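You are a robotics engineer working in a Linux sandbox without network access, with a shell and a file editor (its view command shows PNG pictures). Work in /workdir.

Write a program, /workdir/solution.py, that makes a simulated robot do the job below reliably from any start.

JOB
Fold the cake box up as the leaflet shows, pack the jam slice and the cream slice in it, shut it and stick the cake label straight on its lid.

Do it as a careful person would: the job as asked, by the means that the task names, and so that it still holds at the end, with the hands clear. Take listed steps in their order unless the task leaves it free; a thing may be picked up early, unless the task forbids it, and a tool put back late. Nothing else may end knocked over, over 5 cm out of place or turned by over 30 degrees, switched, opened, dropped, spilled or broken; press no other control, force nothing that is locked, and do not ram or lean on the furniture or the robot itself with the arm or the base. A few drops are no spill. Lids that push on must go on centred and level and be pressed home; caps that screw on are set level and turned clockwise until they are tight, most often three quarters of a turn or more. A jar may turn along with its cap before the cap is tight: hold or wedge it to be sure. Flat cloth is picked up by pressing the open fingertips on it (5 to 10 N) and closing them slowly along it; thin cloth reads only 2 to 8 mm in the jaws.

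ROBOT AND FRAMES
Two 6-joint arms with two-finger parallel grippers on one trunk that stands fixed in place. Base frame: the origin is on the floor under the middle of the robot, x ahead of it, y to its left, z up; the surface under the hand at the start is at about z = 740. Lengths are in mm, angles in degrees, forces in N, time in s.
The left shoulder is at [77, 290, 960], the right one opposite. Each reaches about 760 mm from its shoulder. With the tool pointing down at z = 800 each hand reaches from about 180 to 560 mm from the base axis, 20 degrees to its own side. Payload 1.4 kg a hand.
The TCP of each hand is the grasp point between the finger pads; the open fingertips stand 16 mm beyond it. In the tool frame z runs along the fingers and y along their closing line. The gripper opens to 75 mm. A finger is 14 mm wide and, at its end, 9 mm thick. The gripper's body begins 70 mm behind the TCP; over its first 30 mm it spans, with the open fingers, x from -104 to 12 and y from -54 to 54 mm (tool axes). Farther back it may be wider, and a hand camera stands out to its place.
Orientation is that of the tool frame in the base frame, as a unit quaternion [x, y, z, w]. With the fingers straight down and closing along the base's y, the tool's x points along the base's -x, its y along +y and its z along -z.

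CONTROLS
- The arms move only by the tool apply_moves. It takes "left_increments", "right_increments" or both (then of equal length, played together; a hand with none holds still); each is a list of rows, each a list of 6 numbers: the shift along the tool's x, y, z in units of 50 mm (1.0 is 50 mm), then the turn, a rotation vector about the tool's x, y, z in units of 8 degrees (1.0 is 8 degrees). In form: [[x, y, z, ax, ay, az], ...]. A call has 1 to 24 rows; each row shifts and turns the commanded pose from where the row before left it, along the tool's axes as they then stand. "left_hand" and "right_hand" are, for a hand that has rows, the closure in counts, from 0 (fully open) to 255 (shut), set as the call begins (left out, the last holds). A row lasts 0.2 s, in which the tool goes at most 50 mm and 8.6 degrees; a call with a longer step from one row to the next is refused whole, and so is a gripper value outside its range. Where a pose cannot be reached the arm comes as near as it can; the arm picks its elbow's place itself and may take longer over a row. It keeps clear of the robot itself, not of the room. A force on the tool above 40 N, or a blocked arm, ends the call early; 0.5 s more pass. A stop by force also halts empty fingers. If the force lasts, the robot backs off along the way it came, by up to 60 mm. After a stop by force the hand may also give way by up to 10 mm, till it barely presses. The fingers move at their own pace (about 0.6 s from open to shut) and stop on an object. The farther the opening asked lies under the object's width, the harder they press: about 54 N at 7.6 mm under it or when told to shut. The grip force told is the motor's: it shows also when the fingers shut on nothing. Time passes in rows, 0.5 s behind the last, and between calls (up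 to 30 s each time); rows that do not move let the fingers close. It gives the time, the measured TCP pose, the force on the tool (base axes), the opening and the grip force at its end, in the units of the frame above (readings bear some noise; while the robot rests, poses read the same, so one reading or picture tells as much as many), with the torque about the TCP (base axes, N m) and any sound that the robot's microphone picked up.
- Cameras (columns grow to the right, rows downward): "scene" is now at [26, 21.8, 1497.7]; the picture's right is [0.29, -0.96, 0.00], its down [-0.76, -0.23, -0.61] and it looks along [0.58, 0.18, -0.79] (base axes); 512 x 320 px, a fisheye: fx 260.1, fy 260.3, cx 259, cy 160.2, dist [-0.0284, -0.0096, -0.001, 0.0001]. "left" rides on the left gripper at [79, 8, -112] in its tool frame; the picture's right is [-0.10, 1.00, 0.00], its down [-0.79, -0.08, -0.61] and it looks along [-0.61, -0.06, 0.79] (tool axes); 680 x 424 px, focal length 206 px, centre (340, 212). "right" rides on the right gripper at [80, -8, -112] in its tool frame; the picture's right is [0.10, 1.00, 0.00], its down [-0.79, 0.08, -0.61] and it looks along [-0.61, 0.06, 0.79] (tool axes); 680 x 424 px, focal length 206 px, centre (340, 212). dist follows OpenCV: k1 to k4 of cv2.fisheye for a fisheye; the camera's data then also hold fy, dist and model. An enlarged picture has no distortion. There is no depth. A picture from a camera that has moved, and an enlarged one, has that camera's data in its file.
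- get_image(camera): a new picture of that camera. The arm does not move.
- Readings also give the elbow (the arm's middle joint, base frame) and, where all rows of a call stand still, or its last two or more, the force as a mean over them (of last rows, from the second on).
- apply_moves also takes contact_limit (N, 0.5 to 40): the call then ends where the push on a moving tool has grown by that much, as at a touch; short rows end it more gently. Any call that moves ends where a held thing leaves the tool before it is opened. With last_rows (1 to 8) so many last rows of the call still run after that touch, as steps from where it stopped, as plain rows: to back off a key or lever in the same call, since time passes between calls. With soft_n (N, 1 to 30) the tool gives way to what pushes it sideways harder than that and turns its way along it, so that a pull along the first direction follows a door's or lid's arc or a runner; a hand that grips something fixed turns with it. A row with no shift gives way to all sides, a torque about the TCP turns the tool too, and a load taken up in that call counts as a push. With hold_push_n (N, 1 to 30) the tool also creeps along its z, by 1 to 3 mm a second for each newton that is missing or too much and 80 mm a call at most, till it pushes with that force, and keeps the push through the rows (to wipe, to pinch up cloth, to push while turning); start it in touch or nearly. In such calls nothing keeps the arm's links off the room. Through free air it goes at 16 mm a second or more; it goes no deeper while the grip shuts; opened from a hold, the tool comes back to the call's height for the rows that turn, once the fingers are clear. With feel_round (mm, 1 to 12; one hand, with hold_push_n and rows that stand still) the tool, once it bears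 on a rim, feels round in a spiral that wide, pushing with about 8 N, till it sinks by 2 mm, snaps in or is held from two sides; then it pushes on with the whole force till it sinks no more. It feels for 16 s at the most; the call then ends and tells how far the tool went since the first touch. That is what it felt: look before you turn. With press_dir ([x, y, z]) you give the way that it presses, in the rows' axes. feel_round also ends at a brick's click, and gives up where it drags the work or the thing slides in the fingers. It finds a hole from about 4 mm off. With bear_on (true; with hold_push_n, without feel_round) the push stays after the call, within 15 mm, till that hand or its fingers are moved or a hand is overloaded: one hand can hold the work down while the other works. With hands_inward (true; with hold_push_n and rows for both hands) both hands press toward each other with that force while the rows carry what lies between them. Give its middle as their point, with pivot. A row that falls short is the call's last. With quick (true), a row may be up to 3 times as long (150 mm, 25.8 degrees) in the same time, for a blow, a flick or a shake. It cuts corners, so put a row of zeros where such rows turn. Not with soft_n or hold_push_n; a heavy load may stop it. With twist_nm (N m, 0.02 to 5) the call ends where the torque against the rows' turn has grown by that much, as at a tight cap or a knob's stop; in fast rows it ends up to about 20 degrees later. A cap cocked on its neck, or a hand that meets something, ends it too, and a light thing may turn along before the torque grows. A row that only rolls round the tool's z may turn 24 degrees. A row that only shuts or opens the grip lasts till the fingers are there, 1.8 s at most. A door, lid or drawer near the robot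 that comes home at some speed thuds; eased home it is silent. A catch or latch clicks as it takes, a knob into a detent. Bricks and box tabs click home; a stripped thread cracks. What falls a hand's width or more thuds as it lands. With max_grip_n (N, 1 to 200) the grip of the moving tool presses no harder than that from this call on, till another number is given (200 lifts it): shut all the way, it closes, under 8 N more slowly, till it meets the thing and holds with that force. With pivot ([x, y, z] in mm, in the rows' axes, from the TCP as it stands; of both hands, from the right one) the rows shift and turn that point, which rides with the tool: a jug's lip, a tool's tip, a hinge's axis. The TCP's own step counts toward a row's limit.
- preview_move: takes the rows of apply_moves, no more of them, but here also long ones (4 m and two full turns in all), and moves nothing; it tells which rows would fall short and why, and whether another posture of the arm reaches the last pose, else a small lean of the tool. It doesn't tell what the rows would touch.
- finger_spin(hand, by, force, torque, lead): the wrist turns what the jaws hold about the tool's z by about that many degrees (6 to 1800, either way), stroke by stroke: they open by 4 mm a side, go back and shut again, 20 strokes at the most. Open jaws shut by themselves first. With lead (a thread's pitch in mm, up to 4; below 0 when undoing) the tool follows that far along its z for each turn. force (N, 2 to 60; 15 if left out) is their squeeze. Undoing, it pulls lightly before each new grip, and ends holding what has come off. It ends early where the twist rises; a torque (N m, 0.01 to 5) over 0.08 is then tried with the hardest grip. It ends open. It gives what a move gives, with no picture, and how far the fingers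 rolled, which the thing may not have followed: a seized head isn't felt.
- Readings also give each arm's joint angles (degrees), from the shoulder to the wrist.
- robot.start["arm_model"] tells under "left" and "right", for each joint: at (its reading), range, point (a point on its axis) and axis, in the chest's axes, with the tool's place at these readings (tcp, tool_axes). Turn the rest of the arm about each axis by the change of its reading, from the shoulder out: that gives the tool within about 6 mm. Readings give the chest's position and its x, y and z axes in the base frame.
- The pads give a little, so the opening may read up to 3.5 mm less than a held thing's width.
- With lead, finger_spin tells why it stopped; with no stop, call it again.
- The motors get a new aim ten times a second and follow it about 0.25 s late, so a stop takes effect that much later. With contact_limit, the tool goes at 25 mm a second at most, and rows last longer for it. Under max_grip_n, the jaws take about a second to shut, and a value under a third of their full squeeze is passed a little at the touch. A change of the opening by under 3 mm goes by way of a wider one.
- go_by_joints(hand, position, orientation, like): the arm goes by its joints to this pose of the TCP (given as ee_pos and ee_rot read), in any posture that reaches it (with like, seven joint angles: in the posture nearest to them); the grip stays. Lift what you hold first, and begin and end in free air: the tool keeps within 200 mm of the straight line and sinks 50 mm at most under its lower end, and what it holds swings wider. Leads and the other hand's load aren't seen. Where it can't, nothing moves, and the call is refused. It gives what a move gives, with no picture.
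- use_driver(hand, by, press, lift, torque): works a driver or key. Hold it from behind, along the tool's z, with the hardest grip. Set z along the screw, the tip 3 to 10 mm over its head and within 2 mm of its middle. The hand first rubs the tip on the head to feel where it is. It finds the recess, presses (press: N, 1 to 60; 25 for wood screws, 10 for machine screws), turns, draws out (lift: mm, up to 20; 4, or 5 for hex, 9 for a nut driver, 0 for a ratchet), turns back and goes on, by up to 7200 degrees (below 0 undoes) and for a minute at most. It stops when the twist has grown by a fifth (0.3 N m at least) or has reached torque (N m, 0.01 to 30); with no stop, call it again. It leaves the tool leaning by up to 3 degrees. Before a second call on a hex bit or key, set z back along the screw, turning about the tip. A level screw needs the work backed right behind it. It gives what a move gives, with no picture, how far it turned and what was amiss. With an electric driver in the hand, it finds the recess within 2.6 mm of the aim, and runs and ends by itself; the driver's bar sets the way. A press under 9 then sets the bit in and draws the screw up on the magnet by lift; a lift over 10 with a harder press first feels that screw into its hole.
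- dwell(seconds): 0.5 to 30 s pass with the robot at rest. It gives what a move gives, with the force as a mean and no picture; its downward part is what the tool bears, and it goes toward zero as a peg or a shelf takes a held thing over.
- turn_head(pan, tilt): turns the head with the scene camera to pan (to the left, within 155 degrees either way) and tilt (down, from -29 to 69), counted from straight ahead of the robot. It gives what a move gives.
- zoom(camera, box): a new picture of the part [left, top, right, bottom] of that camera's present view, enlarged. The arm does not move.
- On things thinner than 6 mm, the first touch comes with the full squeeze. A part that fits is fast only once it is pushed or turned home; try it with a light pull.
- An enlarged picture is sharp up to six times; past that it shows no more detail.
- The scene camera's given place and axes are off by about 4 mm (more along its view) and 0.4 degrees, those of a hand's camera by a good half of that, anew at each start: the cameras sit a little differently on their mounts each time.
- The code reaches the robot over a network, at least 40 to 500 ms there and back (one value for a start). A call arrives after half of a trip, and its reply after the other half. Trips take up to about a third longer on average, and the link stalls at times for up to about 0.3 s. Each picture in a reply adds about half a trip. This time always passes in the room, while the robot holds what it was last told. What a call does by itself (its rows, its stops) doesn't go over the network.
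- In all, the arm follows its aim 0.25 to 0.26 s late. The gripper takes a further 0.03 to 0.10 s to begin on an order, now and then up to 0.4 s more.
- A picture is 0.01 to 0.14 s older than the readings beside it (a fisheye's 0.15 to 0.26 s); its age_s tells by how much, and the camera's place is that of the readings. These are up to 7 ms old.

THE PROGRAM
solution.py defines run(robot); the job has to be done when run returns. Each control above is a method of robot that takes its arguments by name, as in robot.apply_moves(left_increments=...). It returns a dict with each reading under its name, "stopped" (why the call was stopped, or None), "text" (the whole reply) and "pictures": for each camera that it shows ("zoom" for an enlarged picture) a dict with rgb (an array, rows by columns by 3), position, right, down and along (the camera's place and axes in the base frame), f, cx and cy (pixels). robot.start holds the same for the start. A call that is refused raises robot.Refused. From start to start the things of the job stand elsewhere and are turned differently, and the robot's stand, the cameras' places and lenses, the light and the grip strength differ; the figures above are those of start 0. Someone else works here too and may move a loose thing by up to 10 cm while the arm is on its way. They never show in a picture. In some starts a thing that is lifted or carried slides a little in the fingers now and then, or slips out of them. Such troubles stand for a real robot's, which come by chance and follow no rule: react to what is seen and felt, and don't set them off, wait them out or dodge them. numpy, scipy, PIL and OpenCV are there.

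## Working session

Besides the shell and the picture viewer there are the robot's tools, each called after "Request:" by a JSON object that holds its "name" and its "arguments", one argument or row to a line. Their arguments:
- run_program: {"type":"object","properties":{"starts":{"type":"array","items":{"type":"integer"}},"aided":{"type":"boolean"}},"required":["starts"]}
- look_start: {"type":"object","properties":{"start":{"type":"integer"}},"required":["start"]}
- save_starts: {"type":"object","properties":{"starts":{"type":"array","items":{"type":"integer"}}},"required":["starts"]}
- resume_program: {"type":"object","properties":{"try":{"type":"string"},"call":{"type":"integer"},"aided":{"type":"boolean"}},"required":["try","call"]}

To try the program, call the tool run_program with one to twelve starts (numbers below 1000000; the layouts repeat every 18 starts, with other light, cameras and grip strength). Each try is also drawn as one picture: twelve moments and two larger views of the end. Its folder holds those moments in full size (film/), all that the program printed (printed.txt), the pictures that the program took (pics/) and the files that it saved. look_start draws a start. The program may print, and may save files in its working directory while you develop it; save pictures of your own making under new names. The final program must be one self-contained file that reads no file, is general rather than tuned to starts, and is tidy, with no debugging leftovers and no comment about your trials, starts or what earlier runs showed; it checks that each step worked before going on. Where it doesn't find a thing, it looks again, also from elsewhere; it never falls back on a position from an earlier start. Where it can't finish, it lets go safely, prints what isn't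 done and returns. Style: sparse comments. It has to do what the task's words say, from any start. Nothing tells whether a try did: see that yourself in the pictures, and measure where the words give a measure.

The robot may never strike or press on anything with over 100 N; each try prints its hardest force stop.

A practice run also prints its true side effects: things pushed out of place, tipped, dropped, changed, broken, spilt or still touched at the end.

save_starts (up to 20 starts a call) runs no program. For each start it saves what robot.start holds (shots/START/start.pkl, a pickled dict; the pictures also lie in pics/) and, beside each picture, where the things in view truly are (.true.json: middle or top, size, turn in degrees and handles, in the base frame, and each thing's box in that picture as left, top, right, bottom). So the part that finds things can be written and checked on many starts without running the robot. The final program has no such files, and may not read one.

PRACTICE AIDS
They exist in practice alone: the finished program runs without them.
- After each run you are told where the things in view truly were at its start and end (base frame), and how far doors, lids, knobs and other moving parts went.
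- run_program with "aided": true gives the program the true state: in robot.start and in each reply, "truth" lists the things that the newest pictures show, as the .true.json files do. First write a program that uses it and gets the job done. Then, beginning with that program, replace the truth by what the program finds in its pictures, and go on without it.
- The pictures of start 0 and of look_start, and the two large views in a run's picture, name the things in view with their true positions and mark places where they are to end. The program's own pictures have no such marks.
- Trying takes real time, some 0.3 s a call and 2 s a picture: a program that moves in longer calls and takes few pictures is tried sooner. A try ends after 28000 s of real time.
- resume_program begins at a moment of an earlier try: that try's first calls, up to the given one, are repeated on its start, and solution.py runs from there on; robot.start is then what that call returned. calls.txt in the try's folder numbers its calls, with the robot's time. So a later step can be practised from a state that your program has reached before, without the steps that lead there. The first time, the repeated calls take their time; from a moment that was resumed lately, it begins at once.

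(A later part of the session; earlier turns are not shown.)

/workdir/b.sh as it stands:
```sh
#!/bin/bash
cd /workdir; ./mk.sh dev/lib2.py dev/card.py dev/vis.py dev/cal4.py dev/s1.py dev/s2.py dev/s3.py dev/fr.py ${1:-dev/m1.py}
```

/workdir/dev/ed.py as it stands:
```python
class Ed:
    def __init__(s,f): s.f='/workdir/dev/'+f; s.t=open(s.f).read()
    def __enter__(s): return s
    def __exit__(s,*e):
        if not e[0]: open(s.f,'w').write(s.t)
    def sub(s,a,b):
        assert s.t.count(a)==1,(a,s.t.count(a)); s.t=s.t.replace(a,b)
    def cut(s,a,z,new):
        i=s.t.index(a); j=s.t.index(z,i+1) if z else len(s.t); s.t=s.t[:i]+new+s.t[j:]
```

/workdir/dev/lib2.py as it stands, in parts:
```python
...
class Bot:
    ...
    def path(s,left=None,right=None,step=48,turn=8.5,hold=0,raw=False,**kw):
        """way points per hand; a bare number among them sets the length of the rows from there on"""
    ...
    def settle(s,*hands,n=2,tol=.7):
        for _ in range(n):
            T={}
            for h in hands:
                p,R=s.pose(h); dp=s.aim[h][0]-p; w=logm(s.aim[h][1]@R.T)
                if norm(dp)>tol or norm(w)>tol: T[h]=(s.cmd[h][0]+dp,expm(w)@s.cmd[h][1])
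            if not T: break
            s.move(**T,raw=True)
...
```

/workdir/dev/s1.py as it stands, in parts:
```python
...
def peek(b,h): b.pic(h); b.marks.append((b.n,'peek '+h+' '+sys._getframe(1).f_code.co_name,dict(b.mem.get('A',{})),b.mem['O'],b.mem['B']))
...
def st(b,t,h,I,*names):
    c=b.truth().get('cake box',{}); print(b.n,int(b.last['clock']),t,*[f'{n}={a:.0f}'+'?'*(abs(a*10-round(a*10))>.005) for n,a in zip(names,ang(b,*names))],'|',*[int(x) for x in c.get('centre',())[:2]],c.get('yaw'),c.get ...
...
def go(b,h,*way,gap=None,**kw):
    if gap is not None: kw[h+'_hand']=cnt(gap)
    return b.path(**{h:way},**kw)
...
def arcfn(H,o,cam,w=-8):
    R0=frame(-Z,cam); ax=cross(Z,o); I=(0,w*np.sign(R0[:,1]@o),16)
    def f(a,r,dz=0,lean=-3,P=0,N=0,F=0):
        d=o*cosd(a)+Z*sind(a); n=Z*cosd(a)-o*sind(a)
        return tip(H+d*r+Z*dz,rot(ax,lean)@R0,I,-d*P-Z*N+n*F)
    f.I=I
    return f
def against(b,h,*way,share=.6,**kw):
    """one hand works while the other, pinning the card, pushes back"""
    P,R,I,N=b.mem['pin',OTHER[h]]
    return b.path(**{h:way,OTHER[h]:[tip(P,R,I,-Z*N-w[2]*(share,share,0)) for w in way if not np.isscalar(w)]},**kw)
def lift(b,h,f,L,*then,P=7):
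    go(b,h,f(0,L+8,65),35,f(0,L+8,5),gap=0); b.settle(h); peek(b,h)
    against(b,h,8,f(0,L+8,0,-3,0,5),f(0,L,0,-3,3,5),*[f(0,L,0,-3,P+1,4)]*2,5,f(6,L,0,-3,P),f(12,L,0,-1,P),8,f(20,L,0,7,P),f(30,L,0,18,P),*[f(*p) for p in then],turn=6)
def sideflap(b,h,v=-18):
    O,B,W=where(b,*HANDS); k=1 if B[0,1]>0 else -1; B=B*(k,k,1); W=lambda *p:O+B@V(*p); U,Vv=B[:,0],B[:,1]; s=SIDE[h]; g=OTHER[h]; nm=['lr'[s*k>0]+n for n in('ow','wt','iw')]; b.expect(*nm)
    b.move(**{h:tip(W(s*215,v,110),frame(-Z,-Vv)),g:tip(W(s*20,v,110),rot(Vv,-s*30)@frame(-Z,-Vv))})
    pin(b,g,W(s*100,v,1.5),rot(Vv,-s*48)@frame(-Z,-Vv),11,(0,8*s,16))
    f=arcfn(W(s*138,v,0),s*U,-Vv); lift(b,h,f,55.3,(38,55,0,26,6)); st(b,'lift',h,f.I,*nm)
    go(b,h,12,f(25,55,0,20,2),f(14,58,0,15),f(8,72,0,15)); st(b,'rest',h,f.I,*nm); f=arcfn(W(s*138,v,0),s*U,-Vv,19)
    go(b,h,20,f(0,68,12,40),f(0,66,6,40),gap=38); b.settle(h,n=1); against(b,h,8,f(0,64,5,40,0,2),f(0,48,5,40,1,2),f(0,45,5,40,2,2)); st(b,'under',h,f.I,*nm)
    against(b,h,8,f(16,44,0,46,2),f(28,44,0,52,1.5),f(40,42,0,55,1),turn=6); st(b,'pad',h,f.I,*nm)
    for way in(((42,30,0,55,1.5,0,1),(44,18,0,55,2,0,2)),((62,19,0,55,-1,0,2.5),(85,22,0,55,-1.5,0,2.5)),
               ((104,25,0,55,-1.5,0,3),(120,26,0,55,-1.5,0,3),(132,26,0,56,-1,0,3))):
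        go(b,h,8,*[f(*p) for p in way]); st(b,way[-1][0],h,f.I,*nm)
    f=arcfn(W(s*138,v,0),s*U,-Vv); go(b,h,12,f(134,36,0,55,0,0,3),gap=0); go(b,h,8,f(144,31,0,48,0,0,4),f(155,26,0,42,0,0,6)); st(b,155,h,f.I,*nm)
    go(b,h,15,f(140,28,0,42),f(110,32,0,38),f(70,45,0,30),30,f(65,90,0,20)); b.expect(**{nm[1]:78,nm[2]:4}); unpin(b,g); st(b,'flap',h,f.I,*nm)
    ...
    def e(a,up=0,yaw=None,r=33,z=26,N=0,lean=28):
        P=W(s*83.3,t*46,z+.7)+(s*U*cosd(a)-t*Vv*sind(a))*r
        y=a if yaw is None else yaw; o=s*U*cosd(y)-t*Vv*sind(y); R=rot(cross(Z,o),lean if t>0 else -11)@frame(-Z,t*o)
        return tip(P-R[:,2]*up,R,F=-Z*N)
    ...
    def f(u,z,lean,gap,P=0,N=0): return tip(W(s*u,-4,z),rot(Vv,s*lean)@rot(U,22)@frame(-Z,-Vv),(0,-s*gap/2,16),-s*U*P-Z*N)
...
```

Request:
{"name": "run_program", "arguments": {
  "starts": [0,5,7,10,14,2],
  "aided": true
}}

```text
start 0: the program ran to its end; ended at 121 s after 77 calls; force stops 0; side effects: none; picture: runs/076_start0/film.png
truly, at the start (base frame, mm): cake box middle [426.0, -38.0, 741.0], turned -120.0 degrees; jam slice middle [343.0, 174.0, 753.0], turned -146.0 degrees; cake box inside top [430.0, -40.0, 742.0], turned -120.0 degrees; cream slice middle [386.0, 272.0, 753.0], turned -6.0 degrees; cake label middle [473.0, -425.0, 815.0], turned -106.0 degrees; cake box right wall top middle [357.0, -160.0, 741.0], turned to -0.0 degrees (shut 90.0, open 0.0); cake box right inner wall middle [343.0, -184.0, 741.0], turned to -0.0 degrees (shut 90.0, open 0.0); cake box right outer wall middle [371.0, -135.0, 741.0], turned to -0.0 degrees (shut 90.0, open 0.0); cake box right back ear middle [436.0, -162.0, 741.0], turned to 0.0 degrees (shut 90.0, open 0.0); cake box right front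 ear middle [314.0, -93.0, 741.0], turned to -0.0 degrees (shut 90.0, open 0.0); cake box left front ear middle [416.0, 86.0, 741.0], turned to -0.0 degrees (shut 90.0, open 0.0); cake box front wall middle [364.0, -2.0, 741.0], turned to 0.0 degrees (shut 90.0, open 0.0); cake box right lid wing middle [504.0, -193.0, 741.0], turned to 0.0 degrees (shut 90.0, open 0.0); cake box back wall middle [489.0, -73.0, 741.0], turned to -0.0 degrees (shut 90.0, open 0.0); cake box left outer wall middle [481.0, 60.0, 741.0], turned to -0.0 degrees (shut 90.0, open 0.0); cake box left wall top middle [495.0, 84.0, 741.0], turned to -0.0 degrees (shut 90.0, open 0.0)
truly, at the end (base frame, mm): cake box middle [431.0, -34.0, 741.0], turned -121.0 degrees; jam slice middle [423.0, 379.0, 753.0], turned -180.0 degrees; cake box inside top [435.0, -36.0, 742.0], turned -121.0 degrees; cream slice middle [511.0, 326.0, 753.0], turned 0.0 degrees; cake label middle [473.0, -425.0, 815.0], turned -106.0 degrees; cake box right inner wall middle [345.0, -178.0, 741.0], turned to 0.1 degrees (shut 90.0, open 0.0); cake box right wall top middle [359.0, -154.0, 741.0], turned to 0.8 degrees (shut 90.0, open 0.0); cake box right outer wall middle [374.0, -130.0, 741.0], turned to -0.0 degrees (shut 90.0, open 0.0); cake box right back ear middle [438.0, -159.0, 741.0], turned to 0.1 degrees (shut 90.0, open 0.0); cake box right front ear middle [318.0, -86.0, 741.0], turned to 0.1 degrees (shut 90.0, open 0.0); cake box right lid wing middle [505.0, -191.0, 741.0], turned to 0.0 degrees (shut 90.0, open 0.0); cake box left front ear middle [424.0, 90.0, 741.0], turned to -0.0 degrees (shut 90.0, open 0.0); label feeder middle [519.0, -438.0, 777.0], turned -106.0 degrees; cake box left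 inner wall middle [518.0, 110.0, 741.0], turned to -0.0 degrees (shut 90.0, open 0.0); cake box left wall top middle [504.0, 86.0, 741.0], turned to -0.0 degrees (shut 90.0, open 0.0); cake box back wall middle [493.0, -71.0, 741.0], turned to -0.0 degrees (shut 90.0, open 0.0)
truly, parts that move: cake box right wall top turns from 90 (shut) to 0 (open) degrees: -0 at the start, -0 to 15.5 on the way, 0.8 at the end; cake box right inner wall turns from 90 (shut) to 0 (open) degrees: -0 at the start, -0 to 15.9 on the way, 0.1 at the end; cake box right outer wall turns from 90 (shut) to 0 (open) degrees: -0 at the start, -0 to -0 on the way, -0 at the end; cake box right back ear turns from 90 (shut) to 0 (open) degrees: 0 at the start, 0 to 0.1 on the way, 0.1 at the end; cake box right front ear turns from 90 (shut) to 0 (open) degrees: -0 at the start, -0 to 0.1 on the way, 0.1 at the end; cake box left front ear turns from 90 (shut) to 0 (open) degrees: -0 at the start, -0 to -0 on the way, -0 at the end; cake box front wall turns from 90 (shut) to 0 (open) degrees: 0 at the start, 0 to 0.1 on the way, 0.1 at the end; cake box right lid wing turns from 90 (shut) to 0 (open) degrees: 0 at the start, 0 to 0 on the way, 0 at the end
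77 RuntimeError('rwt=0.8') main:664 prepare:658 need:527

start 5: the program ran to its end; ended at 110 s after 68 calls; force stops 0; side effects: none; picture: runs/076_start5/film.png
truly, at the start (base frame, mm): cake box middle [320.0, -40.0, 741.0], turned -117.0 degrees; jam slice middle [238.0, 159.0, 753.0], turned -88.0 degrees; cake box inside top [323.0, -42.0, 742.0], turned -117.0 degrees; cream slice middle [375.0, 386.0, 753.0], turned 69.0 degrees; cake label middle [353.0, -340.0, 815.0], turned -98.0 degrees; cake box left inner wall middle [397.0, 109.0, 741.0], turned to -0.0 degrees (shut 90.0, open 0.0); cake box left wall top middle [384.0, 85.0, 741.0], turned to -0.0 degrees (shut 90.0, open 0.0); cake box left front ear middle [305.0, 84.0, 741.0], turned to -0.0 degrees (shut 90.0, open 0.0); cake box left outer wall middle [371.0, 60.0, 741.0], turned to -0.0 degrees (shut 90.0, open 0.0); cake box right back ear middle [335.0, -164.0, 741.0], turned to 0.0 degrees (shut 90.0, open 0.0); cake box right outer wall middle [269.0, -139.0, 741.0], turned to -0.0 degrees (shut 90.0, open 0.0); cake box right wall top middle [256.0, -165.0, 741.0], turned to -0.0 degrees (shut 90.0, open 0.0); cake box left back ear middle [430.0, 20.0, 741.0], turned to 0.0 degrees (shut 90.0, open 0.0); cake box right inner wall middle [243.0, -189.0, 741.0], turned to -0.0 degrees (shut 90.0, open 0.0); cake box back wall middle [384.0, -73.0, 741.0], turned to -0.0 degrees (shut 90.0, open 0.0); cake box right lid wing middle [403.0, -192.0, 741.0], turned to 0.0 degrees (shut 90.0, open 0.0)
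truly, at the end (base frame, mm): cake box middle [320.0, -39.0, 741.0], turned -117.0 degrees; jam slice middle [470.0, 330.0, 753.0], turned 0.0 degrees; cake box inside top [324.0, -41.0, 742.0], turned -117.0 degrees; cream slice middle [375.0, 386.0, 753.0], turned 69.0 degrees; cake label middle [353.0, -340.0, 815.0], turned -98.0 degrees; label feeder middle [401.0, -347.0, 777.0], turned -98.0 degrees; cake box right inner wall middle [243.0, -189.0, 741.0], turned to -0.0 degrees (shut 90.0, open 0.0); cake box right back ear middle [335.0, -163.0, 741.0], turned to 0.0 degrees (shut 90.0, open 0.0); cake box right wall top middle [256.0, -164.0, 741.0], turned to -0.0 degrees (shut 90.0, open 0.0); cake box right lid wing middle [404.0, -191.0, 741.0], turned to -0.0 degrees (shut 90.0, open 0.0); cake box right outer wall middle [269.0, -139.0, 741.0], turned to 0.0 degrees (shut 90.0, open 0.0); cake box right front ear middle [211.0, -99.0, 741.0], turned to -0.0 degrees (shut 90.0, open 0.0); cake box left inner wall middle [397.0, 110.0, 741.0], turned to 0.1 degrees (shut 90.0, open 0.0); cake box left front ear middle [305.0, 84.0, 741.0], turned to 0.1 degrees (shut 90.0, open 0.0); cake box left wall top middle [384.0, 85.0, 741.0], turned to 0.3 degrees (shut 90.0, open 0.0); cake box back wall middle [384.0, -72.0, 741.0], turned to 0.0 degrees (shut 90.0, open 0.0)
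truly, parts that move: cake box left inner wall turns from 90 (shut) to 0 (open) degrees: -0 at the start, -0 to 15.1 on the way, 0.1 at the end; cake box left wall top turns from 90 (shut) to 0 (open) degrees: -0 at the start, -0 to 14.5 on the way, 0.3 at the end; cake box left front ear turns from 90 (shut) to 0 (open) degrees: -0 at the start, -0 to 0.1 on the way, 0.1 at the end; cake box left outer wall turns from 90 (shut) to 0 (open) degrees: -0 at the start, -0 to -0 on the way, -0 at the end; cake box right back ear turns from 90 (shut) to 0 (open) degrees: 0 at the start, 0 to 0 on the way, 0 at the end; cake box right outer wall turns from 90 (shut) to 0 (open) degrees: -0 at the start, -0 to -0 on the way, 0 at the end; cake box right wall top turns from 90 (shut) to 0 (open) degrees: -0 at the start, -0 to -0 on the way, -0 at the end; cake box left back ear turns from 90 (shut) to 0 (open) degrees: 0 at the start, 0 to 0 on the way, 0 at the end
68 RuntimeError('lwt=0.3') main:664 prepare:658 need:527

start 7: the program ran to its end; ended at 120 s after 77 calls; force stops 0; side effects: none; picture: runs/076_start7/film.png
truly, at the start (base frame, mm): cake box middle [379.0, -127.0, 741.0], turned 55.0 degrees; jam slice middle [387.0, 147.0, 753.0], turned -86.0 degrees; cake box inside top [376.0, -125.0, 742.0], turned 55.0 degrees; cream slice middle [286.0, 151.0, 753.0], turned -1.0 degrees; cake label middle [322.0, -426.0, 815.0], turned -68.0 degrees; cake box left wall top middle [299.0, -242.0, 741.0], turned to -0.0 degrees (shut 90.0, open 0.0); cake box left inner wall middle [283.0, -264.0, 741.0], turned to 0.0 degrees (shut 90.0, open 0.0); cake box right lid wing middle [317.0, 35.0, 741.0], turned to 0.0 degrees (shut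 90.0, open 0.0); cake box left outer wall middle [315.0, -219.0, 741.0], turned to -0.0 degrees (shut 90.0, open 0.0); cake box left front ear middle [378.0, -252.0, 741.0], turned to -0.0 degrees (shut 90.0, open 0.0); cake box tuck flap middle [207.0, -6.0, 741.0], turned to -0.0 degrees (shut 90.0, open 0.0); cake box lid middle [262.0, -45.0, 741.0], turned to -0.0 degrees (shut 90.0, open 0.0); cake box left back ear middle [263.0, -171.0, 741.0], turned to 0.0 degrees (shut 90.0, open 0.0); cake box right back ear middle [381.0, -2.0, 741.0], turned to 0.0 degrees (shut 90.0, open 0.0); label feeder middle [367.0, -408.0, 777.0], turned -68.0 degrees; cake box back wall middle [320.0, -86.0, 741.0], turned to -0.0 degrees (shut 90.0, open 0.0)
truly, at the end (base frame, mm): cake box middle [378.0, -126.0, 741.0], turned 54.0 degrees; jam slice middle [503.0, 334.0, 753.0], turned 0.0 degrees; cake box inside top [375.0, -124.0, 742.0], turned 54.0 degrees; cream slice middle [398.0, 360.0, 753.0], turned 0.0 degrees; cake label middle [322.0, -426.0, 815.0], turned -68.0 degrees; cake box left inner wall middle [281.0, -263.0, 741.0], turned to -0.0 degrees (shut 90.0, open 0.0); cake box left wall top middle [297.0, -240.0, 741.0], turned to -0.0 degrees (shut 90.0, open 0.0); cake box left outer wall middle [313.0, -217.0, 741.0], turned to 0.0 degrees (shut 90.0, open 0.0); cake box left front ear middle [375.0, -251.0, 741.0], turned to 0.0 degrees (shut 90.0, open 0.0); label feeder middle [367.0, -408.0, 777.0], turned -68.0 degrees; cake box left back ear middle [261.0, -169.0, 741.0], turned to 0.0 degrees (shut 90.0, open 0.0); cake box front wall middle [437.0, -168.0, 741.0], turned to 0.0 degrees (shut 90.0, open 0.0); cake box left lid wing middle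 [205.0, -121.0, 741.0], turned to -0.0 degrees (shut 90.0, open 0.0); cake box back wall middle [320.0, -84.0, 741.0], turned to 0.0 degrees (shut 90.0, open 0.0); cake box lid middle [262.0, -43.0, 741.0], turned to -0.0 degrees (shut 90.0, open 0.0); cake box right lid wing middle [318.0, 36.0, 741.0], turned to 0.1 degrees (shut 90.0, open 0.0)
truly, parts that move: cake box left wall top turns from 90 (shut) to 0 (open) degrees: -0 at the start, -0 to -0 on the way, -0 at the end; cake box left inner wall turns from 90 (shut) to 0 (open) degrees: 0 at the start, 0 to 0 on the way, -0 at the end; cake box right lid wing turns from 90 (shut) to 0 (open) degrees: 0 at the start, 0 to 0.1 on the way, 0.1 at the end; cake box left outer wall turns from 90 (shut) to 0 (open) degrees: -0 at the start, -0 to -0 on the way, 0 at the end; cake box left front ear turns from 90 (shut) to 0 (open) degrees: -0 at the start, -0 to -0 on the way, 0 at the end; cake box tuck flap turns from 90 (shut) to 0 (open) degrees: -0 at the start, -0 to -0 on the way, -0 at the end; cake box lid turns from 90 (shut) to 0 (open) degrees: -0 at the start, -0 to -0 on the way, -0 at the end; cake box left back ear turns from 90 (shut) to 0 (open) degrees: 0 at the start, 0 to 0 on the way, 0 at the end
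77 RuntimeError('rwt=2.101') main:664 prepare:658 need:527

start 10: the program ran to its end; ended at 102 s after 68 calls; force stops 1, the hardest at 42 N; side effects: bx box left inner is still touched; picture: runs/076_start10/film.png
truly, at the start (base frame, mm): cake box middle [427.0, -31.0, 741.0], turned -57.0 degrees; jam slice middle [444.0, 286.0, 753.0], turned -169.0 degrees; cake box inside top [430.0, -29.0, 742.0], turned -57.0 degrees; cream slice middle [578.0, 171.0, 755.0], turned -43.0 degrees; cake label middle [336.0, -307.0, 815.0], turned -120.0 degrees; cake box right front ear middle [424.0, -156.0, 741.0], turned to -0.0 degrees (shut 90.0, open 0.0); cake box front wall middle [367.0, -70.0, 741.0], turned to -0.0 degrees (shut 90.0, open 0.0); label feeder middle [378.0, -331.0, 777.0], turned -120.0 degrees; cake box right outer wall middle [488.0, -125.0, 741.0], turned to -0.0 degrees (shut 90.0, open 0.0); cake box right wall top middle [503.0, -149.0, 741.0], turned to -0.0 degrees (shut 90.0, open 0.0); cake box right inner wall middle [518.0, -172.0, 741.0], turned to -0.0 degrees (shut 90.0, open 0.0); cake box left front ear middle [312.0, 17.0, 741.0], turned to -0.0 degrees (shut 90.0, open 0.0); cake box right back ear middle [542.0, -80.0, 741.0], turned to 0.0 degrees (shut 90.0, open 0.0); cake box back wall middle [488.0, 8.0, 741.0], turned to -0.0 degrees (shut 90.0, open 0.0); cake box left outer wall middle [366.0, 63.0, 741.0], turned to 0.0 degrees (shut 90.0, open 0.0); cake box left wall top middle [351.0, 87.0, 741.0], turned to -0.0 degrees (shut 90.0, open 0.0)
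truly, at the end (base frame, mm): cake box middle [432.0, -33.0, 741.0], turned -55.0 degrees; jam slice middle [400.0, 382.0, 753.0], turned -180.0 degrees; cake box inside top [436.0, -30.0, 742.0], turned -55.0 degrees; cream slice middle [497.0, 339.0, 753.0], turned 1.0 degrees; cake box left outer wall middle [368.0, 59.0, 741.0], turned to -0.2 degrees (shut 90.0, open 0.0); cake box left inner wall middle [336.0, 105.0, 742.0], turned to 1.6 degrees (shut 90.0, open 0.0); cake box left wall top middle [352.0, 82.0, 741.0], turned to 0.1 degrees (shut 90.0, open 0.0); cake box left front ear middle [316.0, 12.0, 741.0], turned to 0.1 degrees (shut 90.0, open 0.0); cake box left back ear middle [431.0, 92.0, 741.0], turned to 0.1 degrees (shut 90.0, open 0.0); cake box front wall middle [374.0, -74.0, 741.0], turned to 0.1 degrees (shut 90.0, open 0.0); cake box back wall middle [491.0, 9.0, 741.0], turned to -0.0 degrees (shut 90.0, open 0.0); cake box left lid wing middle [495.0, 129.0, 741.0], turned to 0.0 degrees (shut 90.0, open 0.0); cake box lid middle [550.0, 49.0, 741.0], turned to 0.0 degrees (shut 90.0, open 0.0); cake box right front ear middle [434.0, -157.0, 741.0], turned to -0.0 degrees (shut 90.0, open 0.0); cake box right outer wall middle [496.0, -125.0, 741.0], turned to 0.0 degrees (shut 90.0, open 0.0); cake box right back ear middle [549.0, -77.0, 741.0], turned to 0.0 degrees (shut 90.0, open 0.0)
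truly, parts that move: cake box right front ear turns from 90 (shut) to 0 (open) degrees: -0 at the start, -0 to -0 on the way, -0 at the end; cake box front wall turns from 90 (shut) to 0 (open) degrees: -0 at the start, -0 to 0.1 on the way, 0.1 at the end; cake box right outer wall turns from 90 (shut) to 0 (open) degrees: -0 at the start, -0 to -0 on the way, 0 at the end; cake box right wall top turns from 90 (shut) to 0 (open) degrees: -0 at the start, -0 to -0 on the way, -0 at the end; cake box right inner wall turns from 90 (shut) to 0 (open) degrees: -0 at the start, -0 to -0 on the way, -0 at the end; cake box left front ear turns from 90 (shut) to 0 (open) degrees: -0 at the start, -0 to 0.1 on the way, 0.1 at the end; cake box right back ear turns from 90 (shut) to 0 (open) degrees: 0 at the start, 0 to 0 on the way, 0 at the end; cake box back wall turns from 90 (shut) to 0 (open) degrees: -0 at the start, -0 to -0 on the way, -0 at the end
68 RuntimeError('cut short') main:664 prepare:657 sideflap:411 go:380

start 14: the program ran to its end; ended at 122 s after 70 calls; force stops 1, the hardest at 40 N; side effects: none; picture: runs/076_start14/film.png
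truly, at the start (base frame, mm): cake box middle [442.0, 21.0, 741.0], turned -96.0 degrees; jam slice middle [642.0, 169.0, 753.0], turned 116.0 degrees; cake box inside top [446.0, 21.0, 742.0], turned -96.0 degrees; cream slice middle [507.0, 240.0, 755.0], turned -115.0 degrees; cake label middle [553.0, -289.0, 815.0], turned -89.0 degrees; cake box right front ear middle [362.0, -74.0, 741.0], turned to -0.0 degrees (shut 90.0, open 0.0); cake box left front ear middle [383.0, 131.0, 741.0], turned to -0.0 degrees (shut 90.0, open 0.0); cake box left wall top middle [456.0, 161.0, 741.0], turned to -0.0 degrees (shut 90.0, open 0.0); cake box left inner wall middle [459.0, 188.0, 741.0], turned to -0.0 degrees (shut 90.0, open 0.0); cake box left outer wall middle [454.0, 133.0, 741.0], turned to -0.0 degrees (shut 90.0, open 0.0); cake box right outer wall middle [430.0, -90.0, 741.0], turned to -0.0 degrees (shut 90.0, open 0.0); cake box right wall top middle [428.0, -118.0, 741.0], turned to -0.0 degrees (shut 90.0, open 0.0); cake box right inner wall middle [425.0, -146.0, 741.0], turned to -0.0 degrees (shut 90.0, open 0.0); cake box front wall middle [371.0, 29.0, 741.0], turned to -0.0 degrees (shut 90.0, open 0.0); cake box left back ear middle [522.0, 116.0, 741.0], turned to 0.0 degrees (shut 90.0, open 0.0); cake box right back ear middle [501.0, -89.0, 741.0], turned to 0.0 degrees (shut 90.0, open 0.0)
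truly, at the end (base frame, mm): cake box middle [442.0, 12.0, 741.0], turned -97.0 degrees; jam slice middle [476.0, 385.0, 753.0], turned 180.0 degrees; cake box inside top [446.0, 11.0, 742.0], turned -97.0 degrees; cream slice middle [372.0, 371.0, 753.0], turned 0.0 degrees; cake box left outer wall middle [456.0, 123.0, 741.0], turned to -0.0 degrees (shut 90.0, open 0.0); cake box left inner wall middle [463.0, 179.0, 741.0], turned to 1.1 degrees (shut 90.0, open 0.0); cake box left wall top middle [460.0, 151.0, 741.0], turned to -0.1 degrees (shut 90.0, open 0.0); cake box left front ear middle [385.0, 123.0, 741.0], turned to 0.2 degrees (shut 90.0, open 0.0); cake box left back ear middle [525.0, 106.0, 741.0], turned to 0.2 degrees (shut 90.0, open 0.0); cake box front wall middle [371.0, 21.0, 741.0], turned to 0.1 degrees (shut 90.0, open 0.0); cake box back wall middle [514.0, 3.0, 741.0], turned to -0.0 degrees (shut 90.0, open 0.0); cake box left lid wing middle [597.0, 90.0, 741.0], turned to 0.1 degrees (shut 90.0, open 0.0); cake box lid middle [584.0, -6.0, 741.0], turned to 0.0 degrees (shut 90.0, open 0.0); cake box right front ear middle [360.0, -82.0, 741.0], turned to -0.0 degrees (shut 90.0, open 0.0); cake box right outer wall middle [429.0, -99.0, 741.0], turned to -0.0 degrees (shut 90.0, open 0.0); cake box right back ear middle [500.0, -99.0, 741.0], turned to -0.0 degrees (shut 90.0, open 0.0)
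truly, parts that move: cake box right front ear turns from 90 (shut) to 0 (open) degrees: -0 at the start, -0 to -0 on the way, -0 at the end; cake box left front ear turns from 90 (shut) to 0 (open) degrees: -0 at the start, -0 to 0.2 on the way, 0.2 at the end; cake box left wall top turns from 90 (shut) to 0 (open) degrees: -0 at the start, -0.1 to 15.4 on the way, -0.1 at the end; cake box left inner wall turns from 90 (shut) to 0 (open) degrees: -0 at the start, -0 to 17 on the way, 1.1 at the end; cake box left outer wall turns from 90 (shut) to 0 (open) degrees: -0 at the start, -0 to 0.1 on the way, -0 at the end; cake box right outer wall turns from 90 (shut) to 0 (open) degrees: -0 at the start, -0 to -0 on the way, -0 at the end; cake box right wall top turns from 90 (shut) to 0 (open) degrees: -0 at the start, -0 to -0 on the way, -0 at the end; cake box right inner wall turns from 90 (shut) to 0 (open) degrees: -0 at the start, -0 to -0 on the way, -0 at the end
70 RuntimeError('cut short') main:664 prepare:657 sideflap:412 go:380

start 2: the program ran to its end; ended at 110 s after 67 calls; force stops 1, the hardest at 44 N; side effects: none; picture: runs/076_start2/film.png
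truly, at the start (base frame, mm): cake box middle [313.0, -47.0, 741.0], turned -83.0 degrees; jam slice middle [420.0, 278.0, 753.0], turned -59.0 degrees; cake box inside top [317.0, -47.0, 742.0], turned -83.0 degrees; cream slice middle [436.0, 150.0, 753.0], turned 60.0 degrees; cake label middle [436.0, -386.0, 815.0], turned -119.0 degrees; cake box left inner wall middle [293.0, 120.0, 741.0], turned to -0.0 degrees (shut 90.0, open 0.0); cake box left wall top middle [297.0, 92.0, 741.0], turned to -0.0 degrees (shut 90.0, open 0.0); cake box left outer wall middle [300.0, 64.0, 741.0], turned to -0.0 degrees (shut 90.0, open 0.0); cake box left back ear middle [371.0, 64.0, 741.0], turned to 0.0 degrees (shut 90.0, open 0.0); cake box left front ear middle [231.0, 47.0, 741.0], turned to -0.0 degrees (shut 90.0, open 0.0); cake box right outer wall middle [327.0, -158.0, 741.0], turned to -0.0 degrees (shut 90.0, open 0.0); cake box left lid wing middle [445.0, 66.0, 741.0], turned to 0.0 degrees (shut 90.0, open 0.0); cake box right front ear middle [256.0, -158.0, 741.0], turned to -0.0 degrees (shut 90.0, open 0.0); cake box right wall top middle [330.0, -186.0, 741.0], turned to -0.0 degrees (shut 90.0, open 0.0); cake box right back ear middle [395.0, -141.0, 741.0], turned to 0.0 degrees (shut 90.0, open 0.0); cake box front wall middle [242.0, -56.0, 741.0], turned to 0.0 degrees (shut 90.0, open 0.0)
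truly, at the end (base frame, mm): cake box middle [316.0, -54.0, 741.0], turned -82.0 degrees; jam slice middle [399.0, 329.0, 753.0], turned 0.0 degrees; cake box inside top [320.0, -53.0, 742.0], turned -82.0 degrees; cream slice middle [506.0, 328.0, 753.0], turned 180.0 degrees; cake box left outer wall middle [301.0, 57.0, 741.0], turned to -0.0 degrees (shut 90.0, open 0.0); cake box left inner wall middle [294.0, 113.0, 744.0], turned to 0.2 degrees (shut 90.0, open 0.0); cake box left wall top middle [297.0, 85.0, 741.0], turned to 6.2 degrees (shut 90.0, open 0.0); cake box left front ear middle [233.0, 39.0, 741.0], turned to 0.2 degrees (shut 90.0, open 0.0); cake box left back ear middle [372.0, 58.0, 741.0], turned to 0.2 degrees (shut 90.0, open 0.0); cake box front wall middle [245.0, -63.0, 741.0], turned to 0.1 degrees (shut 90.0, open 0.0); cake box back wall middle [388.0, -44.0, 741.0], turned to 0.0 degrees (shut 90.0, open 0.0); cake box left lid wing middle [446.0, 61.0, 741.0], turned to 0.1 degrees (shut 90.0, open 0.0); cake box lid middle [458.0, -34.0, 741.0], turned to -0.0 degrees (shut 90.0, open 0.0); cake box right front ear middle [261.0, -165.0, 741.0], turned to -0.0 degrees (shut 90.0, open 0.0); cake box right outer wall middle [331.0, -164.0, 741.0], turned to 0.0 degrees (shut 90.0, open 0.0); cake box right back ear middle [400.0, -146.0, 741.0], turned to -0.0 degrees (shut 90.0, open 0.0)
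truly, parts that move: cake box left inner wall turns from 90 (shut) to 0 (open) degrees: -0 at the start, -0.7 to 14.9 on the way, 0.2 at the end; cake box left wall top turns from 90 (shut) to 0 (open) degrees: -0 at the start, -0 to 23.9 on the way, 6.2 at the end; cake box left outer wall turns from 90 (shut) to 0 (open) degrees: -0 at the start, -0 to -0 on the way, -0 at the end; cake box left back ear turns from 90 (shut) to 0 (open) degrees: 0 at the start, 0 to 0.2 on the way, 0.2 at the end; cake box left front ear turns from 90 (shut) to 0 (open) degrees: -0 at the start, -0 to 0.2 on the way, 0.2 at the end; cake box right outer wall turns from 90 (shut) to 0 (open) degrees: -0 at the start, -0 to -0 on the way, 0 at the end; cake box left lid wing turns from 90 (shut) to 0 (open) degrees: 0 at the start, 0 to 0.1 on the way, 0.1 at the end; cake box right front ear turns from 90 (shut) to 0 (open) degrees: -0 at the start, -0 to -0 on the way, -0 at the end
67 RuntimeError('cut short') main:664 prepare:657 sideflap:411 go:380
```

```bash
cd /workdir; cat > lg.sh <<'E'
#!/bin/bash
# lg.sh RUN 'regex' [starts...]
r=$1; p=$2; shift; shift
for d in $( [ $# = 0 ] && ls -d runs/${r}_start* || for s in "$@"; do echo runs/${r}_start$s; done); do echo "== ${d#*_}"; grep -E "$p" $d/log.txt | cut -c1-${W:-125} | sed 's/  */ /g; s/\[ /[/g; s/\.0 / /g'; done
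E
chmod +x lg.sh; ./lg.sh 076 ' (rest|under|pad|44|85|132|155|flap) [lr]ow=|Error'
```

```text
== start0
62 99 rest row=0 rwt=0 riw=1 | 426 -37 -119 [208 -17 10] [3 -2 0]
65 104 under row=0 rwt=0 riw=1 | 426 -37 -119 [202 -18 5] [-20 -1 -17]
66 105 pad row=0 rwt=3 riw=4 | 428 -36 -120 [184 -17 14] [-8 -3 -1]
67 107 44 row=0 rwt=0 riw=0 | 432 -33 -121 [147 -12 17] [-2 -1 -3]
68 108 85 row=0 rwt=0 riw=0 | 432 -33 -121 [133 -15 30] [0 -2 4]
69 110 132 row=0 rwt=0 riw=0 | 432 -33 -121 [118 -14 22] [-2 -1 -1]
71 112 155 row=0 rwt=1 riw=0 | 432 -33 -121 [115 -17 10] [-3 -2 -3]
73 116 flap row=0 rwt=1 riw=0 | 431 -34 -121 [177 -18 79] [2 -4 3]
 if not lo<=a<=hi and not hasattr(type(b.r),'physical'): where(b,*HANDS); raise RuntimeError(f'{n}={a}')
RuntimeError: rwt=0.8
== start10
63 94 rest low=0 lwt=2 liw=4 | 427 -31 -57 [-211 -19 9] [-1 -1 1]
66 99 under low=0 lwt=2 liw=4 | 427 -31 -57 [-205 -18 3] [23 -3 -18]
67 100 pad low=0 lwt=4 liw=7 | 428 -32 -57 [-186 -17 12] [6 -3 -4]
 if r['stopped'] or 'out of reach' in r['text']: raise RuntimeError('cut short')
RuntimeError: cut short
== start14
62 109 rest low=0 lwt=0 liw=2 | 442 21 -96 [-208 -19 12] [-1 4 -1]
65 114 under low=0 lwt=-0 liw=1 | 442 22 -96 [-188 -18 4] [5 -4 -2]
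66 115 pad low=0 lwt=7 liw=10 | 442 22 -96 [-184 -18 22] [3 3 -2]
67 117 44 low=0 lwt=0 liw=1 | 442 18 -96 [-180 -16 7] [11 2 -2]
68 118 85 low=0 lwt=2 liw=5 | 442 15 -97 [-175 -14 12] [14 0 0]
69 120 132 low=0 lwt=0 liw=1 | 442 12 -97 [-172 -13 6] [19 -2 -5]
 if r['stopped'] or 'out of reach' in r['text']: raise RuntimeError('cut short')
RuntimeError: cut short
== start2
62 102 rest low=0 lwt=6 liw=-1 | 313 -47 -83 [-209 -18 11] [1 4 -2]
65 107 under low=0 lwt=6 liw=-1 | 313 -47 -83 [-192 -19 4] [10 -2 -5]
66 108 pad low=0 lwt=12 liw=6 | 313 -48 -83 [-188 -19 16] [13 -5 -5]
 if r['stopped'] or 'out of reach' in r['text']: raise RuntimeError('cut short')
RuntimeError: cut short
== start5
53 88 rest low=0 lwt=0 liw=1 | 320 -40 -117 [-206 -18 12] [-2 5 -1]
56 93 under low=0 lwt=0 liw=1 | 320 -40 -117 [-191 -17 7] [5 -2 -3]
57 94 pad low=0 lwt=0 liw=0 | 320 -40 -117 [-168 -19 26] [-6 11 -2]
58 96 44 low=0 lwt=0 liw=0 | 320 -40 -117 [-142 -21 18] [-4 10 -2]
59 97 85 low=0 lwt=0 liw=0 | 320 -40 -117 [-130 -22 30] [2 -2 1]
60 99 132 low=0 lwt=0 liw=0 | 320 -40 -117 [-113 -20 22] [-3 6 -2]
62 101 155 low=0 lwt=0 liw=0 | 320 -40 -117 [-109 -20 12] [1 0 -4]
64 106 flap low=0 lwt=0 liw=0 | 320 -39 -117 [-175 -18 79] [0 1 1]
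 if not lo<=a<=hi and not hasattr(type(b.r),'physical'): where(b,*HANDS); raise RuntimeError(f'{n}={a}')
RuntimeError: lwt=0.3
== start7
62 98 rest row=0 rwt=1 riw=3 | 379 -127 55 [207 17 12] [8 -35 1]
65 103 under row=0 rwt=-0 riw=1 | 379 -127 55 [188 17 5] [4 -20 -2]
66 104 pad row=0 rwt=6 riw=9 | 379 -127 55 [185 19 20] [5 -15 -1]
67 106 44 row=0 rwt=0 riw=1 | 379 -127 55 [182 17 8] [4 -29 -2]
68 107 85 row=0 rwt=6 riw=11 | 378 -128 54 [178 15 21] [-2 -22 -1]
69 109 132 row=0 rwt=10 riw=142 | 378 -128 54 [104 26 25] [13 -32 -4]
71 112 155 row=0 rwt=3 riw=151 | 378 -128 54 [99 23 24] [-2 3 -6]
73 116 flap row=0 rwt=2 riw=83 | 378 -126 54 [177 18 77] [-5 25 -3]
 if not lo<=a<=hi and not hasattr(type(b.r),'physical'): where(b,*HANDS); raise RuntimeError(f'{n}={a}')
RuntimeError: rwt=2.101
```

```bash
cd /workdir
python3 - <<'E'
import sys; sys.path.insert(0,'dev')
from ed import Ed
with Ed('s1.py') as e:
    e.cut("    f=arcfn(W(s*138,v,0),s*U,-Vv); lift(","    f=arcfn(W(s*138,v,0),s*U,-Vv); go(b,h,12",'''    f=arcfn(W(s*138,v,0),s*U,-Vv,24); L=55.3
    go(b,h,f(0,L+8,65,5),35,f(0,L+8,5,5),gap=48); b.settle(h); peek(b,h)
    against(b,h,8,f(0,L+8,.5,5,0,5),f(0,L,.5,5,3,5),*[f(0,L,.5,5,8,4)]*2,5,f(6,L,0,5,7),f(12,L,0,8,6.5),8,f(18,L,0,18,5.5),turn=6); st(b,'lift',h,f.I,*nm)
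    against(b,h,8,f(24,54,0,30,4),f(30,52,0,42,2.5),f(37,46,0,53,1.5),turn=6); st(b,'pad',h,f.I,*nm)
    for way in(((42,32,0,55,1.5,0,1),(44,18,0,55,2,0,2)),((62,19,0,55,-1,0,2.5),(85,22,0,55,-1.5,0,2.5)),
               ((104,25,0,55,-1.5,0,3),(120,26,0,55,-1.5,0,3),(129,26,0,57,-1,0,3))):
        go(b,h,8,*[f(*p) for p in way]); st(b,way[-1][0],h,f.I,*nm)
''')
    e.sub("go(b,h,12,f(134,36,0,55,0,0,3),gap=0)","go(b,h,15,f(132,36,0,56,0,0,3),gap=0)")
E
./b.sh; python3 dev/fake2.py 10 | cut -c1-250
```

```text
[345.   87.5] [355.   22.5] [360.   -2.5] left
jam slice [444. 286. 767.] -169 grip 11 0 to [400. 380. 747.] 0 room 75
cream slice [578. 171. 767.] -43 grip -43 15 to [495. 335. 747.] 0 room 77
sideflap 1 | arms 1,12,fing,body,L407; P arms 6,0,fing,fing,L412;
sideflap 2 | P arms 6,0,fing,fing,L412;
wing 1 | right LEAN -6,L416;
dry run done
```

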